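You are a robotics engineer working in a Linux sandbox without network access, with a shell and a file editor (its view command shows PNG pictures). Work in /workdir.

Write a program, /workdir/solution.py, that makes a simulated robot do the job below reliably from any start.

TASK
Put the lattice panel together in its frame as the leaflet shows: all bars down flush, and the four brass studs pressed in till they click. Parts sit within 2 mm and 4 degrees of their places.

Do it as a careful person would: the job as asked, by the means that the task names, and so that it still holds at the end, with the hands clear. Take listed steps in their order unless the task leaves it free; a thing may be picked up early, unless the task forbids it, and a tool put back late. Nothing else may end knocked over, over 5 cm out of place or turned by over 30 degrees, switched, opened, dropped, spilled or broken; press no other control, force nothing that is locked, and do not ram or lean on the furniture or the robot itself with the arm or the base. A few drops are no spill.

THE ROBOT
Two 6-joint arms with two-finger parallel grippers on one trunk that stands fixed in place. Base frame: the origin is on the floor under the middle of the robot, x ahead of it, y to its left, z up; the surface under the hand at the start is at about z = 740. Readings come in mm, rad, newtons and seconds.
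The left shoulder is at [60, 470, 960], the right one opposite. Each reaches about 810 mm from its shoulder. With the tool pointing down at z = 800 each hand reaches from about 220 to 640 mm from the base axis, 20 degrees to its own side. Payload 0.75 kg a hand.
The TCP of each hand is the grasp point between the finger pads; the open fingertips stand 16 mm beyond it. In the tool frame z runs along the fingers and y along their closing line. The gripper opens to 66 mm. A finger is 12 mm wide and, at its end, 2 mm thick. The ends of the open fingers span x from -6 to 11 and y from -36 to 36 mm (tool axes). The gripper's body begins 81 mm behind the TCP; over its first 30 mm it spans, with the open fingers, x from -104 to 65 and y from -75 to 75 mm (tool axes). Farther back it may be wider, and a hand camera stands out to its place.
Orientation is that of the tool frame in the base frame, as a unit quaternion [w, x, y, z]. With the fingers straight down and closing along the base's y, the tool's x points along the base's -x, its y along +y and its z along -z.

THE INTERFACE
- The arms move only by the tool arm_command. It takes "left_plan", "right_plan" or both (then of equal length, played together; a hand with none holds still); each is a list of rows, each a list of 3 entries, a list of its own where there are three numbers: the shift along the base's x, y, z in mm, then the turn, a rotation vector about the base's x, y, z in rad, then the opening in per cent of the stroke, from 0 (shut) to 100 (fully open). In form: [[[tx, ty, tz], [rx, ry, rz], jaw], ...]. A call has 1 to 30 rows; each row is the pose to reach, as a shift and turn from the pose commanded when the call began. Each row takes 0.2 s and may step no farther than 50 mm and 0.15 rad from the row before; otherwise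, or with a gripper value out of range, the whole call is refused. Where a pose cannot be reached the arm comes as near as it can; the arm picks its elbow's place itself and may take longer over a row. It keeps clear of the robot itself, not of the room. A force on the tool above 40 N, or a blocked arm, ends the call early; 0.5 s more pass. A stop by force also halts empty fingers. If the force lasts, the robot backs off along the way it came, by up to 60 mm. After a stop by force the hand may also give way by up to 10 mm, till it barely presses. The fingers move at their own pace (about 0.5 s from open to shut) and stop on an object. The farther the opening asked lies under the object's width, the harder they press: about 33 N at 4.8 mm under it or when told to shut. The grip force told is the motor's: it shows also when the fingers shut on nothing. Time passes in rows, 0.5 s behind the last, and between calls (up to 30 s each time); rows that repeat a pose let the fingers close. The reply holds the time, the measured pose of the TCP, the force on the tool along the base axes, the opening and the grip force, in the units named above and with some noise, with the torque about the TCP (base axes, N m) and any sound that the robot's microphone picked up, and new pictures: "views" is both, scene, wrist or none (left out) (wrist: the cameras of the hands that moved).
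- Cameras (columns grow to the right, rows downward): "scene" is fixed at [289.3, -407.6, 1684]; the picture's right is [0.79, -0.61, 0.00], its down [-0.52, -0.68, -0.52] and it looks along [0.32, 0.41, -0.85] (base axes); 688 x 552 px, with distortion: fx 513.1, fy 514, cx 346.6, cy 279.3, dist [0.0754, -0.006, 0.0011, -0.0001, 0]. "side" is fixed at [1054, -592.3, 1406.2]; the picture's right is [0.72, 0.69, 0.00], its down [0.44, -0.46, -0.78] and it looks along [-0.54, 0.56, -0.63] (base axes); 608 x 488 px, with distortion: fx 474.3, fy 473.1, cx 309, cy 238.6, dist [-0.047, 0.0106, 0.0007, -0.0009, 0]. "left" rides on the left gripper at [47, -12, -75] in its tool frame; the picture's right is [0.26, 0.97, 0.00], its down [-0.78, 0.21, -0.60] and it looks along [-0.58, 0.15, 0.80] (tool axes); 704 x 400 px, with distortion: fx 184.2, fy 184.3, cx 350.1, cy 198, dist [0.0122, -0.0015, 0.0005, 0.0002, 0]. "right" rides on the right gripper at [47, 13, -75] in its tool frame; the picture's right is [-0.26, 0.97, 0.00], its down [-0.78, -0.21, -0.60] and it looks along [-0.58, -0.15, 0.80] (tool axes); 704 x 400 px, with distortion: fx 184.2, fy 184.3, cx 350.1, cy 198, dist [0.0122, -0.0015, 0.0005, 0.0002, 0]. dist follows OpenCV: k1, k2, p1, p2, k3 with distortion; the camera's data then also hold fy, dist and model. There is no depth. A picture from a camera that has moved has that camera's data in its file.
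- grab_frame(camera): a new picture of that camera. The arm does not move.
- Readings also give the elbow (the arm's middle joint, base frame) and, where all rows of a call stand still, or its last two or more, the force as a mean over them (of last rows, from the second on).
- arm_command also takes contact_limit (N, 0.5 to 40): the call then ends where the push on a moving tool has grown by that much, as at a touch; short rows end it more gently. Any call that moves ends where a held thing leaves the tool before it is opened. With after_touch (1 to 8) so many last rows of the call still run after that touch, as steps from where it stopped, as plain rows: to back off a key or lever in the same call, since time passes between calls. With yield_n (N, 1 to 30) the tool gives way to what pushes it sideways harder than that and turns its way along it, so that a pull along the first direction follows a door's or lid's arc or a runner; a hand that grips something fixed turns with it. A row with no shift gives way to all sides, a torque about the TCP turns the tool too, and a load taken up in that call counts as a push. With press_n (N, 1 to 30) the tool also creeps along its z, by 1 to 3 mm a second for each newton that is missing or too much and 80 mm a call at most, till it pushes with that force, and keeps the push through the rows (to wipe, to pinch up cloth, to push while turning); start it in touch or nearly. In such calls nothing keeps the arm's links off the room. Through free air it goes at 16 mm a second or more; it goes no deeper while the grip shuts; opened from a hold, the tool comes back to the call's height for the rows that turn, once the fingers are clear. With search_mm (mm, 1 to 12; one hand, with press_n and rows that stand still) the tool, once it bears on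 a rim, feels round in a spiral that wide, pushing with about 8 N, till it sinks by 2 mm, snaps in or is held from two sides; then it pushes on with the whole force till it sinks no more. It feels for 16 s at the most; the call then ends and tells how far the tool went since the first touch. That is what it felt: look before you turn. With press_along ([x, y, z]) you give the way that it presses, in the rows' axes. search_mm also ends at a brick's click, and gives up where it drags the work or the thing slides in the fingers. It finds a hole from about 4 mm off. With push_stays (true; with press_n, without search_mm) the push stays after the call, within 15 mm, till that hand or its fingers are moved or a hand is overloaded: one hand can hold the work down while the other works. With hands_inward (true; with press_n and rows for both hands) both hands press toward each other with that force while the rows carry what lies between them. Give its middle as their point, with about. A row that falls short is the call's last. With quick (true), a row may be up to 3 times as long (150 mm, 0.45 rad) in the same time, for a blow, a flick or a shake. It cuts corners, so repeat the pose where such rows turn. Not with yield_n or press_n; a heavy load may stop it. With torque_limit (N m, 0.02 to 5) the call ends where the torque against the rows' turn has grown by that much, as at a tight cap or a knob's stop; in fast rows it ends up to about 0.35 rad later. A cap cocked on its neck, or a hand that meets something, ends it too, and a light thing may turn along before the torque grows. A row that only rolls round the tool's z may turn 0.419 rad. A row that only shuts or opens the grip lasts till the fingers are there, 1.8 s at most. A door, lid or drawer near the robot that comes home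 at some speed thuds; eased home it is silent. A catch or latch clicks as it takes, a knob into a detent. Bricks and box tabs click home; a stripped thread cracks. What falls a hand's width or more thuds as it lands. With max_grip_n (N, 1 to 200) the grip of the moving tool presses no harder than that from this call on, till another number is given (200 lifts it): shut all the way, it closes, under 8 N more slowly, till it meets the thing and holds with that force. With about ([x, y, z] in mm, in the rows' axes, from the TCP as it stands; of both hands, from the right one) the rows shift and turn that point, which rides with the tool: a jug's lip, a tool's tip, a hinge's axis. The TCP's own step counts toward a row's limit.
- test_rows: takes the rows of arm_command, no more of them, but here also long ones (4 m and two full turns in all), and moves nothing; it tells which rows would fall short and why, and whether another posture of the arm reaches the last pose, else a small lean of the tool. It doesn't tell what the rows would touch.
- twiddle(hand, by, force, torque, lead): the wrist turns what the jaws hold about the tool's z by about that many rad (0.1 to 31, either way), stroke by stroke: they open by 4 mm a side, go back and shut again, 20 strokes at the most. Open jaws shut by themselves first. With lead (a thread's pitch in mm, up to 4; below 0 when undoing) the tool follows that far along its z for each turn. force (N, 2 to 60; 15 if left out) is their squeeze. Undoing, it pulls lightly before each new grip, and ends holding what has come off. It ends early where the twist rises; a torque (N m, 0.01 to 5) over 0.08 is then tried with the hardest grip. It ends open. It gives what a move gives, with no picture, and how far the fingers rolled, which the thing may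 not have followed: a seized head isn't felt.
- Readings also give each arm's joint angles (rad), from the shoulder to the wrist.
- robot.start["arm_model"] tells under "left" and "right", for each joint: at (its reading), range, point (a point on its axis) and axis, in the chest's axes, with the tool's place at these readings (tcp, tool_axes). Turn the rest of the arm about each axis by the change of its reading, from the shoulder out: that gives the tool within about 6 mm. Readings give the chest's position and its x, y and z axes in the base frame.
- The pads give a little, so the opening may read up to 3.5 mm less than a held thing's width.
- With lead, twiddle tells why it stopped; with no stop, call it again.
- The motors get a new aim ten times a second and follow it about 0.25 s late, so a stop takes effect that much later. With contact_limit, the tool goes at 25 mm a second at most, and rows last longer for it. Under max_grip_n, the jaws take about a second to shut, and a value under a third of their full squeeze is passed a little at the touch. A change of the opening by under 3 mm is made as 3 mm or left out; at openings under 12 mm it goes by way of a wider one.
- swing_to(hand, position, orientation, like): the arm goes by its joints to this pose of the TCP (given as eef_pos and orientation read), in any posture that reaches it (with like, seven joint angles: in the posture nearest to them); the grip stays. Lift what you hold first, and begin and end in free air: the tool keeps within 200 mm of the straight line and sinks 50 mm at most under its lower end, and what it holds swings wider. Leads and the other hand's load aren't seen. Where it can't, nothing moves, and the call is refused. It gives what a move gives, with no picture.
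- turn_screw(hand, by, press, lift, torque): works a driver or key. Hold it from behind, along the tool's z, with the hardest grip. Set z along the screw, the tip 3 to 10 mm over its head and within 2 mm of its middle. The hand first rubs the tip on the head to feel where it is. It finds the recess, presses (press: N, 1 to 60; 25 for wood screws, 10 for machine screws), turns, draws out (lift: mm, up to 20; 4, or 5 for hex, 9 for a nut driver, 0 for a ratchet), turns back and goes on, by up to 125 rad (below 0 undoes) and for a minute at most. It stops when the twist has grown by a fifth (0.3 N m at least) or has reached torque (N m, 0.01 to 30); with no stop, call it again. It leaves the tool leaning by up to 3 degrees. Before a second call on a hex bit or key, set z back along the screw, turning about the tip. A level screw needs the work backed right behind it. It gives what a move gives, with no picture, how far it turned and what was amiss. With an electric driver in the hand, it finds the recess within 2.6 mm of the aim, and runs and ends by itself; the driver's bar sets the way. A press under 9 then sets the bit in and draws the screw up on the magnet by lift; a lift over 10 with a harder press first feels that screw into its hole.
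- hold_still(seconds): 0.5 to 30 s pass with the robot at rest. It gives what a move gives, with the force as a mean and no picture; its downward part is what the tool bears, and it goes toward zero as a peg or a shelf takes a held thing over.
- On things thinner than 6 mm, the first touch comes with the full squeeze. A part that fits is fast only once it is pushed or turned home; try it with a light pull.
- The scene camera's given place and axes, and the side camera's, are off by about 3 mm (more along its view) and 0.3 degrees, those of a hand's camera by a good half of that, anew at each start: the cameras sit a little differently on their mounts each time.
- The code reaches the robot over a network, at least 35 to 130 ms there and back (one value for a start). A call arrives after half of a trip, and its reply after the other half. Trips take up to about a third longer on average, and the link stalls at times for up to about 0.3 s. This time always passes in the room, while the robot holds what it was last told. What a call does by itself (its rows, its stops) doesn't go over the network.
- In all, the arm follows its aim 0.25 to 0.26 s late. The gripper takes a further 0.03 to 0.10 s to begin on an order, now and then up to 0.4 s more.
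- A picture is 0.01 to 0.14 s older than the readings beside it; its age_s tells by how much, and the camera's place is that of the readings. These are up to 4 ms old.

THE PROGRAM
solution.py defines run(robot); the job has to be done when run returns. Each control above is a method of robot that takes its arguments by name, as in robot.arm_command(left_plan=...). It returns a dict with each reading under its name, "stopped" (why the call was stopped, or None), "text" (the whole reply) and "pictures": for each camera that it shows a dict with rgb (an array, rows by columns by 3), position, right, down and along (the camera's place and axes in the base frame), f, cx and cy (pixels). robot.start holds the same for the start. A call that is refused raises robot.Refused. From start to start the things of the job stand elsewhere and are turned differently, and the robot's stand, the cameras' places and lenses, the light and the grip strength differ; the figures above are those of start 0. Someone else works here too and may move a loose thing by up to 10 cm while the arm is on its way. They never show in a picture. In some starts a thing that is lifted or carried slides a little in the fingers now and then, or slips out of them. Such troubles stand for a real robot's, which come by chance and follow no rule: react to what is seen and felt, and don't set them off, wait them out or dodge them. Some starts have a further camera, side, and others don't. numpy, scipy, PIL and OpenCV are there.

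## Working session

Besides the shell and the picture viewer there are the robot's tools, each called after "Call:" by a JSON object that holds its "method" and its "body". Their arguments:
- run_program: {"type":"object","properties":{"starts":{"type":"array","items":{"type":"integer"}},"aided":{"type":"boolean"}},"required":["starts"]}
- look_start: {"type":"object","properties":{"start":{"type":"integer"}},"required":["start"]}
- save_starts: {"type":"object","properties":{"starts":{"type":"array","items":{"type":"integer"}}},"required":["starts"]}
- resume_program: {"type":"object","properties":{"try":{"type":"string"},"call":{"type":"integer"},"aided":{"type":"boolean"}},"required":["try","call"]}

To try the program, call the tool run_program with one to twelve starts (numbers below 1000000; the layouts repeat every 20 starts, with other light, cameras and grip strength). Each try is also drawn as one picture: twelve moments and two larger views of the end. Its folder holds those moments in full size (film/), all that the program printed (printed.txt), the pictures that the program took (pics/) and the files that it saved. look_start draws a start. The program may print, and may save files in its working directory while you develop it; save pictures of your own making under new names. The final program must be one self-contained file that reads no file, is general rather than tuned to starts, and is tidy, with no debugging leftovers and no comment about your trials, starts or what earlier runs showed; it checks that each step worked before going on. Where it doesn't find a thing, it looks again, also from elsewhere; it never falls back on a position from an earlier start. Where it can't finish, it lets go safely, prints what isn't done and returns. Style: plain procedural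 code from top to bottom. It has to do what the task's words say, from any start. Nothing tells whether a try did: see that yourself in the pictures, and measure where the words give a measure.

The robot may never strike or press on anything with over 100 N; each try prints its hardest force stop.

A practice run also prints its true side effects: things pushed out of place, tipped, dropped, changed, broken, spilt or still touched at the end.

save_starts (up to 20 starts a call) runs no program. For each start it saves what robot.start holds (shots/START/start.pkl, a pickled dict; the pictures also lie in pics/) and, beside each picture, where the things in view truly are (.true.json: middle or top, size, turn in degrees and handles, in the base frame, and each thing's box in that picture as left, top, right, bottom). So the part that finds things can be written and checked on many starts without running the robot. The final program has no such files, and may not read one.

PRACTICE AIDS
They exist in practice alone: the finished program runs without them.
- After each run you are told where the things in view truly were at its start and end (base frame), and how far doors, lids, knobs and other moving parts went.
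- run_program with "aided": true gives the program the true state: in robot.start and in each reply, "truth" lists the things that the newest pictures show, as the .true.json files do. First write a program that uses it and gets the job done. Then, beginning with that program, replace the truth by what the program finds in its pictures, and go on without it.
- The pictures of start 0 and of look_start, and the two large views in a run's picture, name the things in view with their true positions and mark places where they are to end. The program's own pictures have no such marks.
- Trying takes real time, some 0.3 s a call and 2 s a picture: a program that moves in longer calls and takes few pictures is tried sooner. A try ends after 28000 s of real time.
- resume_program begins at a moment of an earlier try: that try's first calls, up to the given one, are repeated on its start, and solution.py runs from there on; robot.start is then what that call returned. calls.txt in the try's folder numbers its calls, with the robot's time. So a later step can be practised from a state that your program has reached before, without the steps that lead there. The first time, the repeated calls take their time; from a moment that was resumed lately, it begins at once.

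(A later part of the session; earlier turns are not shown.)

```bash
cd /workdir; ls; wc -l src/*; cat mk.sh
```

```text
an1.py
an10.py
an11.py
an12.py
an13.py
an14.py
an15.py
an16.py
an17.py
an2.py
an22.py
an23.py
an24.py
an25.py
an26.py
an27.py
an28.py
an29.py
an3.py
an30.py
an31.py
an4.py
an5.py
an6.py
an7.py
an8.py
an9.py
bak
crop.py
dev.py
devtail.py
e1.py
e2.py
e3.py
ed.py
exp1.py
exp10.py
exp11.py
exp12.py
exp13.py
exp2.py
exp20.py
exp21.py
exp22.py
exp23.py
exp23x.py
exp25.py
exp25x.py
exp26.py
exp26x.py
exp27.py
exp3.py
exp4.py
exp5.py
exp6.py
exp7.py
exp8.py
exp9.py
kin.py
lib0.py
lib1.py
mk.sh
mont.py
ov.py
pics
runs
shots
solution.py
src
stair.npy
start0
summ.py
t1.py
t10.py
t11.py
t12.py
t13.py
t14.py
t15.py
t16.py
t17.py
t18.py
t19.py
t2.py
t20.py
t21.py
t22.py
t23.py
t24.py
t25.py
t26.py
t27.py
t28.py
t29.py
t2b.sh
t3.py
t4.py
t5.py
t6.py
t7.py
t8.py
t9.py
tv.sh
   71 src/00_head.py
  104 src/10_shapes.py
  220 src/20_vision.py
  206 src/30_arms.py
   82 src/40_look.py
  266 src/50_plan.py
  261 src/55_find.py
  191 src/60_bars.py
  116 src/70_studs.py
   99 src/80_main.py
 1616 total
#!/bin/sh
cat /workdir/src/[0-8]*.py /workdir/devtail.py /workdir/$1 > /workdir/solution.py && python3 -m pyflakes /workdir/solution.py 2>/dev/null | head; python3 -c "import ast;ast.parse(open('/workdir/solution.py').read())"
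```

```bash
cd /workdir; cat src/00_head.py src/10_shapes.py src/20_vision.py
```

```text
"""Assemble the lattice panel: long bars, short bars, then the four studs.

Lengths are in mm, angles in rad unless a name or comment says degrees. A pose is
a 4 x 4 matrix in the base frame.
"""
from contextlib import suppress
from itertools import product

import cv2
import numpy as np
from scipy.spatial import ConvexHull
from scipy.spatial.transform import Rotation

HANDS = ("left", "right")
X, Y, UP = np.eye(3)


# ---------------------------------------------------------------- poses

def turn(vector):
    return Rotation.from_rotvec(vector).as_matrix()


def turn_vector(matrix):
    return Rotation.from_matrix(matrix).as_rotvec()


def pose_of(position, axes=np.eye(3)):
    pose = np.eye(4)
    pose[:3, :3], pose[:3, 3] = axes, position
    return pose


def flat_pose(x, y, z, yaw):
    return pose_of([x, y, z], turn(UP * yaw))


def inverse(pose):
    return pose_of(-pose[:3, :3].T @ pose[:3, 3], pose[:3, :3].T)


def apply(pose, points):
    return np.asarray(points, float) @ pose[:3, :3].T + pose[:3, 3]


def nudged(pose, step):
    """The pose shifted by step[:3] and turned about its own origin by step[3:]."""
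    return pose_of(pose[:3, 3] + step[:3], turn(step[3:]) @ pose[:3, :3])


def turned_about(pose, point, vector):
    return pose_of(point, turn(vector)) @ pose_of(-point) @ pose


def raised(pose, height):
    return pose_of(pose[:3, 3] + UP * height, pose[:3, :3])


def difference(goal, pose):
    """The step that nudges pose onto goal."""
    return np.r_[goal[:3, 3] - pose[:3, 3], turn_vector(goal[:3, :3] @ pose[:3, :3].T)]


def yaw_of(pose):
    return np.arctan2(pose[1, 0], pose[0, 0])


def length(vector):
    return float(np.linalg.norm(vector))


# ---------------------------------------------------------------- the parts

TABLE_Z = 740.0
PITCH = 42.0                    # from one bar of the lattice to the next
HEIGHT, WIDTH = 24.0, 14.0      # section of a bar
NOTCH, CHAMFER = 14.4, 1.5
RAIL, TENON = 26.0, 12.0
LONG_PLACES = PITCH * (np.arange(4) - 1.5)
SHORT_PLACES = PITCH * (np.arange(6) - 2.5)
INNER = np.array([140.0, 98.0])     # half the frame's opening
HEAD_RADIUS, HEAD_HEIGHT, PIN_RADIUS, PIN_LENGTH = 10.3, 14.0, 3.0, 14.0
STUD_TILT = 62.5                # degrees from upright of a stud that lies on its rim and its pin
PROUD = 2.0                     # how high a stud stands in its hole before it is pressed
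HOLDER_HEIGHT, HOLDER_PLACES = 18.0, 52.0 * (np.arange(4) - 1.5)

# Brightness of an upturned face against the table's, and how far the colour leans to red.
LOOKS = {"table": (1.0, 0.0), "frame": (0.8, 0.3), "teak": (1.0, 0.38), "ash": (1.7, 0.2),
         "brass": (1.0, 0.65), "pine": (1.2, 0.3)}


def block(xs, ys, zs):
    return np.array([[x, y, z] for x in xs for y in ys for z in zs], float)


def tooth(x0, x1, ys, root, tip, chamfers=(CHAMFER, CHAMFER)):
    """A block between two notches; the edges of its tip that face them are chamfered."""
    back = np.sign(root - tip)
    outline = [(x0, root), (x1, root), (x0, tip + back * chamfers[0]), (x0 + chamfers[0], tip),
               (x1, tip + back * chamfers[1]), (x1 - chamfers[1], tip)]
    return np.array([[x, y, z] for x, z in outline for y in ys], float)


def teeth(places, end, ys, root, tip, end_chamfer=0.0):
    starts, stops = np.r_[-end, places + NOTCH / 2], np.r_[places - NOTCH / 2, end]
    return [tooth(a, b, ys, root, tip, (end_chamfer if a == -end else CHAMFER, end_chamfer if b == end else CHAMFER))
            for a, b in zip(starts, stops)]


def lathe(outline, sides=20):
    angles = np.arange(sides) * 2 * np.pi / sides
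    return np.array([[r * np.cos(a), r * np.sin(a), z] for r, z in outline for a in angles])


def shape_of(pieces, look, spacing=1.5):
    """A union of convex pieces: their planes for ray casting, and points along their edges."""
    planes, edges = [], []
    for corners in pieces:
        hull = ConvexHull(corners)
        planes.append(np.unique(hull.equations.round(6), axis=0))
        for i, neighbours in enumerate(hull.neighbors):
            for k, j in enumerate(neighbours):
                n, m = hull.equations[i, :3], hull.equations[j, :3]
                if i < j and n @ m < 0.9999:
                    a, b = corners[np.delete(hull.simplices[i], k)]
                    count = max(1, int(length(b - a) / spacing))
                    edges += [np.r_[a + (b - a) * (s + 0.5) / count, (b - a) / length(b - a), n, m, length(b - a) / count]
                              for s in range(count)]
    most = max(len(p) for p in planes)
    edges = np.array(edges)
    return {"planes": np.array([np.resize(p, (most, 4)) for p in planes]), "look": look,
            "low": np.array([p.min(0) for p in pieces]), "high": np.array([p.max(0) for p in pieces]),
            "points": edges[:, :3], "tangents": edges[:, 3:6], "faces": edges[:, 6:12].reshape(-1, 2, 3),
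            "spans": edges[:, 12], "lottery": np.arange(len(edges)) * 0.618034 % 1}


def frame_shape():
    """The frame's x runs along the long bars; its origin is at half its height."""
    pieces, h = [], HEIGHT / 2
    for axis, places in ((0, SHORT_PLACES), (1, LONG_PLACES)):
        along, out = INNER[axis], INNER[1 - axis]
        ends = (-along - RAIL * (axis == 0), along + RAIL * (axis == 0))
        rail = [block(ends, (out + TENON + 0.3, out + RAIL), (-h, h)), block(ends, (out, out + TENON + 0.3), (-h, 0))]
        rail += teeth(places, ends[1], (out, out + TENON + 0.3), 0, h)
        for side in (1, -1):
            pieces += [(p * [1, side, 1])[:, [axis, 1 - axis, 2]] for p in rail]
    return shape_of(pieces, "frame")


def long_bar_shape():
    ys, h = (-WIDTH / 2, WIDTH / 2), HEIGHT / 2
    return shape_of([tooth(0.3 - INNER[0], INNER[0] - 0.3, ys, 0, -h)] + teeth(SHORT_PLACES, INNER[0] + TENON, ys, 0, h), "teak")


def short_bar_shape():
    ys, h, end = (-WIDTH / 2, WIDTH / 2), HEIGHT / 2, INNER[1] + TENON
    return shape_of([block((-end, end), ys, (0, h))] + teeth(LONG_PLACES, INNER[1] - 0.3, ys, 0, -h, CHAMFER), "ash")


def stud_shape():
    """The stud's origin is the middle of its head's underside."""
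    head = lathe([(HEAD_RADIUS, 0)] + [(HEAD_RADIUS * r, HEAD_HEIGHT - 4.5 * r * r) for r in (1, 0.7, 0.25)])
    pin = lathe([(PIN_RADIUS, 0), (PIN_RADIUS, 2 - PIN_LENGTH), (PIN_RADIUS - 1, -PIN_LENGTH)])
    return shape_of([head, pin], "brass", 0.8)


SHAPES = {"frame": frame_shape(), "long": long_bar_shape(), "short": short_bar_shape(), "stud": stud_shape(),
          "holder": shape_of([block((-100, 100), (-18, 18), (-HOLDER_HEIGHT, 0))], "pine")}

# One shut finger in the tool's axes: blade, knuckle and root.
FINGER = [np.vstack([block((-4, 7), (0, 2), (17,)), block((-23, 22), (6, 26), (-52,))]),
          lathe([(12, 6), (12, 26)], 12)[:, [0, 2, 1]] + [15, 0, -47],
          block((-22, 20), (6, 25), (-50, -68, -81))]


# ---------------------------------------------------------------- cameras and model fitting

def camera_of(picture):
    axes = np.array([picture["right"], picture["down"], picture["along"]], float).T
    rgb = cv2.GaussianBlur(picture["rgb"].astype(np.float32), (0, 0), 0.6)
    total = rgb.sum(2)
    grey = (np.ptp(rgb, axis=2) < 0.12 * total) & (total > 0.6 * np.percentile(total, 60)) & (rgb.max(2) < 245)
    table = np.median(rgb[grey], axis=0) if grey.sum() > 500 else np.full(3, 130.0)
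    return {"pose": pose_of(picture["position"], Rotation.from_matrix(axes).as_matrix()),
            "focal": np.array([picture["f"], picture.get("fy", picture["f"])]),
            "centre": np.array([picture["cx"], picture["cy"]]), "dist": picture.get("dist", np.zeros(5)),
            "image": (rgb / table).astype(np.float32), "glare": 235 / table, "hidden": np.zeros(rgb.shape[:2], bool)}


def project(camera, points):
    """Pixels of points that are given in the camera's own axes."""
    depth = np.maximum(points[..., 2], 1e-3)
    x, y = np.clip(points[..., 0] / depth, -2.6, 2.6), np.clip(points[..., 1] / depth, -2.6, 2.6)
    k1, k2, p1, p2, k3 = camera["dist"]
    r2 = x * x + y * y
    radial = 1 + r2 * (k1 + r2 * (k2 + r2 * k3))
    u = x * radial + 2 * p1 * x * y + p2 * (r2 + 2 * x * x)
    v = y * radial + p1 * (r2 + 2 * y * y) + 2 * p2 * x * y
    return np.stack([u, v], -1) * camera["focal"] + camera["centre"]


def in_view(camera, pixels):
    rows, columns = camera["hidden"].shape
    u, v = pixels[..., 0].round().astype(int), pixels[..., 1].round().astype(int)
    inside = (u > 2) & (u < columns - 3) & (v > 2) & (v < rows - 3)
    return inside & ~camera["hidden"][v.clip(0, rows - 1), u.clip(0, columns - 1)]


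def hide(camera, points, margin):
    """Mark the outline of a convex thing as hiding what lies behind it."""
    points = apply(inverse(camera["pose"]), points)
    points = points[points[:, 2] > 3]
    if len(points) > 2:
        mask = np.zeros(camera["hidden"].shape, np.uint8)
        outline = cv2.convexHull(project(camera, points).round().astype(np.int32))
        cv2.fillConvexPoly(mask, outline, 1)
        cv2.polylines(mask, [outline], True, 1, 2 * margin)
        camera["hidden"] |= mask > 0


def hide_fingers(camera, tool, opening):
    for piece in FINGER:
        for side in (1, -1):
            hide(camera, apply(tool, (piece + [0, opening / 2, 0]) * [1, side, 1]), 4)


def sample(image, pixels):
    pixels = pixels.astype(np.float32)
    return cv2.remap(image, pixels[..., 0], pixels[..., 1], cv2.INTER_LINEAR, borderMode=cv2.BORDER_REPLICATE)


def tone(rgb):
    """Log brightness and (weighted) redness of colours that are relative to the table's."""
    redness = (rgb[..., 0] - rgb[..., 2]) / (rgb[..., 0] + rgb[..., 2] + 0.08)
    return np.stack([np.log(rgb.mean(-1) + 0.04), 2.5 * redness], -1)


def cast(origin, rays, things):
    """For each ray: how far it gets, the thing it meets (-1: the table) and that face's normal."""
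    far = np.where(rays[:, 2] < -1e-6, (TABLE_Z - origin[2]) / np.minimum(rays[:, 2], -1e-6), 1e6)
    met, normals = np.full(len(rays), -1), np.tile(UP, (len(rays), 1))
    for index, thing in enumerate(things):
        shape, axes = SHAPES[thing["kind"]], thing["pose"][:3, :3]
        start, way = apply(inverse(thing["pose"]), origin), rays @ axes + 1e-9
        a, b = (shape["low"].min(0) - start) / way, (shape["high"].max(0) - start) / way
        near = np.flatnonzero(np.minimum(a, b).max(1).clip(0) < np.maximum(a, b).min(1))
        a, b = (shape["low"] - start) / way[near, None], (shape["high"] - start) / way[near, None]
        ray, piece = np.nonzero(np.minimum(a, b).max(2).clip(0) < np.maximum(a, b).min(2))
        ray, planes = near[ray], shape["planes"][piece]
        slope = np.einsum("nkj,nj->nk", planes[..., :3], way[ray]) + 1e-12
        crossing = -(planes[..., :3] @ start + planes[..., 3]) / slope
        entries = np.where(slope < 0, crossing, -np.inf)
        entry = entries.max(1)
        hit = np.flatnonzero((entry > 0) & (entry < np.where(slope > 0, crossing, np.inf).min(1)) & (entry < far[ray]))
        hit = hit[np.argsort(-entry[hit])]
        far[ray[hit]], met[ray[hit]] = entry[hit], index
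        normals[ray[hit]] = planes[hit, entries[hit].argmax(1), :3] @ axes.T
    return far, met, normals


def expected_tone(things, met, normals):
    looks = np.array([LOOKS[SHAPES[t["kind"]]["look"]] for t in things] + [LOOKS["table"]])[met]
    shade = np.where(looks[:, 1] > 0.6, 0.9, 0.42 + 0.58 * normals[:, 2].clip(0) ** 1.5)
    return np.stack([np.log(looks[:, 0] * shade + 0.04), 2.5 * looks[:, 1]], -1)


def edge_points(camera, things, gap=4.0):
    """Points on the edges that the camera should see, with the change of tone across each."""
    eye, to_camera = camera["pose"][:3, 3], inverse(camera["pose"])
    found = [np.zeros((0, 9))]
    for index, thing in enumerate(things):
        if thing.get("unsure") or thing.get("backdrop"):
            continue
        shape, placed = SHAPES[thing["kind"]], to_camera @ thing["pose"]
        points = apply(placed, shape["points"])
        facing = np.einsum("nkj,nj->nk", shape["faces"] @ placed[:3, :3].T, points) < 0
        crease = (shape["faces"][:, 0] * shape["faces"][:, 1]).sum(1) < 0.8
        keep = np.flatnonzero((points[:, 2] > 12) & ((facing[:, 0] != facing[:, 1]) | (facing[:, 0] & crease)))
        pixels = project(camera, points[keep])
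        along = project(camera, points[keep] + 0.1 * shape["tangents"][keep] @ placed[:3, :3].T) - pixels
        size = np.linalg.norm(along, axis=1) + 1e-9
        ok = in_view(camera, pixels) & (shape["lottery"][keep] * gap < 10 * size * shape["spans"][keep])
        found.append(np.c_[np.full(len(keep), index), shape["points"][keep], points[keep], along[:, ::-1] * [-1, 1] / size[:, None]][ok])
    found = np.vstack(found)
    owner, points, across = found[:, 0].astype(int), found[:, 4:7], found[:, 7:9]
    aside = np.c_[across / camera["focal"], np.zeros(len(found))] * points[:, 2:]
    rays = np.vstack([points, points - aside, points + aside]) @ camera["pose"][:3, :3].T
    far, met, normals = cast(eye, rays, things)
    tones = expected_tone(things, met, normals).reshape(3, -1, 2)
    step, met = tones[2] - tones[1], met.reshape(3, -1)
    unsure = np.array([bool(t.get("unsure")) for t in things] + [False])
    ok = (far[:len(found)] > 1 - 0.4 / np.linalg.norm(points, axis=1)) & (np.linalg.norm(step, axis=1) > 0.25)
    ok &= ((met[1] == owner) | (met[2] == owner)) & ~unsure[met[1]] & ~unsure[met[2]]
    return {"owner": owner[ok], "local": found[ok, 1:4], "across": across[ok], "step": step[ok], "tones": tones[1:, ok]}


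def edge_profiles(camera, edges, pixels, reach):
    """How well each pixel across each edge point looks like that edge, and where its steepest spot is."""
    offsets = np.arange(-reach - 3, reach + 4)
    across = edges["across"][:, None]
    line = pixels[:, None] + offsets[None, :, None] * across
    rgb = sum(sample(camera["image"], line + k * across[..., ::-1] * [-1, 1]) for k in (-1, 0, 1)) / 3
    slope = np.linalg.norm(rgb[:, 2:] - rgb[:, :-2], axis=2)
    before, here, after = slope[:, 1:-3], slope[:, 2:-2], slope[:, 3:-1]
    tones = tone(rgb)
    change = (tones[:, 5:-1] + tones[:, 4:-2] - tones[:, 2:-4] - tones[:, 1:-5]) / 2
    size = np.linalg.norm(change, axis=2) + 1e-6
    wanted = np.linalg.norm(edges["step"], axis=1)[:, None]
    agreement = np.einsum("nsj,nj->ns", change, edges["step"]) / size / wanted
    score = ((agreement - 0.3) / 0.5).clip(0, 1) * (size / (0.45 * wanted)).clip(0, 1) ** 2
    score *= (here >= before) & (here > after) & in_view(camera, line[:, 3:-3])
    exact = offsets[3:-3] + 0.5 * (after - before) / np.maximum(2 * here - before - after, 1e-6)
    return score, exact


def edge_pixels(camera, things, edges):
    poses = np.array([t["pose"] for t in things])[edges["owner"]]
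    arms = np.einsum("nij,nj->ni", poses[:, :3, :3], edges["local"])
    points = apply(inverse(camera["pose"]), arms + poses[:, :3, 3])
    return project(camera, points), points, arms


def fit(camera, things, spread, reaches=(14, 10, 7, 5, 3, 2, 2)):
    """Move the camera and the things till their edges lie on the picture's.

    spread is a 6 x k matrix whose columns are the likely errors of the camera's pose; a thing's own
    "spread" is the same for it. Each thing gets "seen" (edge points in view) and "match" (the share
    of them that the picture bears out).
    """
    movers = [camera] + things
    bases = [spread] + [t.get("spread", np.zeros((6, 0))) for t in things]
    first = np.cumsum([0] + [b.shape[1] for b in bases])
    state, stiffness = np.zeros(first[-1]), np.eye(first[-1])
    for reach in reaches:
        edges = edge_points(camera, things, 4.0 if reach < 6 else 7.0)
        owner = edges["owner"]
        if len(owner) == 0:
            break
        start = edge_pixels(camera, things, edges)[0]
        score, exact = edge_profiles(camera, edges, start, reach + 1)
        for width in np.array([0.7, 0.5, 0.35, 0.3]) * reach:
            pixels, points, arms = edge_pixels(camera, things, edges)
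            misses = exact - ((pixels - start) * edges["across"]).sum(1)[:, None]
            weights = score * np.exp(-0.5 * (misses / width) ** 2)
            rows, best = np.arange(len(owner)), weights.argmax(1)
            miss, weight = misses[rows, best], weights[rows, best] / (2.0 * width) ** 2
            pull = edges["across"] * camera["focal"] / points[:, 2:]
            pull = np.c_[pull, -(pull * points[:, :2]).sum(1) / points[:, 2]] @ camera["pose"][:3, :3].T
            rays = points @ camera["pose"][:3, :3].T
            jacobian = np.zeros((len(owner), first[-1]))
            jacobian[:, :first[1]] = -np.c_[pull, np.cross(rays, pull)] @ spread
            for index in range(len(things)):
                mine = owner == index
                jacobian[mine, first[index + 1]:first[index + 2]] = np.c_[pull[mine], np.cross(arms[mine], pull[mine])] @ bases[index + 1]
            stiffness = jacobian.T @ (jacobian * weight[:, None]) + np.eye(first[-1])
            change = np.linalg.solve(stiffness, jacobian.T @ (weight * miss) - state)
            state += change
            for mover, basis, a, b in zip(movers, bases, first, first[1:]):
                mover["pose"] = nudged(mover["pose"], basis @ change[a:b])
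    covariance = np.linalg.inv(stiffness)
    good = np.zeros(0, bool) if len(owner) == 0 else (np.abs(miss) < 1.0) & (score[rows, best] > 0.3)
    for index, (mover, basis, a, b) in enumerate(zip(movers, bases, first, first[1:])):
        mine = (owner == index - 1) if index else np.ones(len(owner), bool)
        mover["seen"], mover["match"] = int(mine.sum()), good[mine].sum() / max(mine.sum(), 1)
        mover["doubt"] = basis @ covariance[a:b, a:b] @ basis.T


def best_steps(camera, things, mover, spread, count=3):
    """Nudges of the camera or of one thing, out of many within the spread, that suit the picture best."""
    edges = edge_points(camera, things, 6.0)
    mine = np.flatnonzero([mover is camera or mover is things[i] for i in edges["owner"]])
    if len(mine) < 8:
        return [np.zeros(6)]
    edges = {key: edges[key][mine[::1 + len(mine) // 260]] for key in ("owner", "local", "across", "step")}
    _, points, arms = edge_pixels(camera, things, edges)
    axes, dice = camera["pose"][:3, :3], np.random.default_rng(0)
    levers = points @ axes.T if mover is camera else arms
    tones, wanted = tone(camera["image"]), edges["step"] / (edges["step"] ** 2).sum(1)[:, None]
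    tries = dice.normal(size=(2400, spread.shape[1]))
    for blur, scatter in ((2.5, 0.3), (2.0, 0.15), (1.3, 0.07), (1.0, 0.0)):
        steps = tries @ spread.T * (-1 if mover is camera else 1)
        moved = points + (steps[:, None, :3] + np.cross(steps[:, None, 3:], levers)) @ axes
        pixels, soft = project(camera, moved), cv2.GaussianBlur(tones, (0, 0), blur)
        change = sample(soft, pixels + 1.3 * blur * edges["across"]) - sample(soft, pixels - 1.3 * blur * edges["across"])
        scores = np.where(in_view(camera, pixels), (change * wanted).sum(2).clip(-0.2, 0.6), 0.1).mean(1)
        tries = tries[np.argsort(0.002 * (tries ** 2).sum(1) - scores)]
        if scatter:
            tries = np.repeat(tries[:50], 20, axis=0) + scatter * dice.normal(size=(1000, spread.shape[1]))
    chosen = [tries[0]]
    for candidate in tries[:500]:
        if len(chosen) < count and min(length(candidate - c) for c in chosen) > 0.8:
            chosen.append(candidate)
    return [spread @ c for c in chosen]
```

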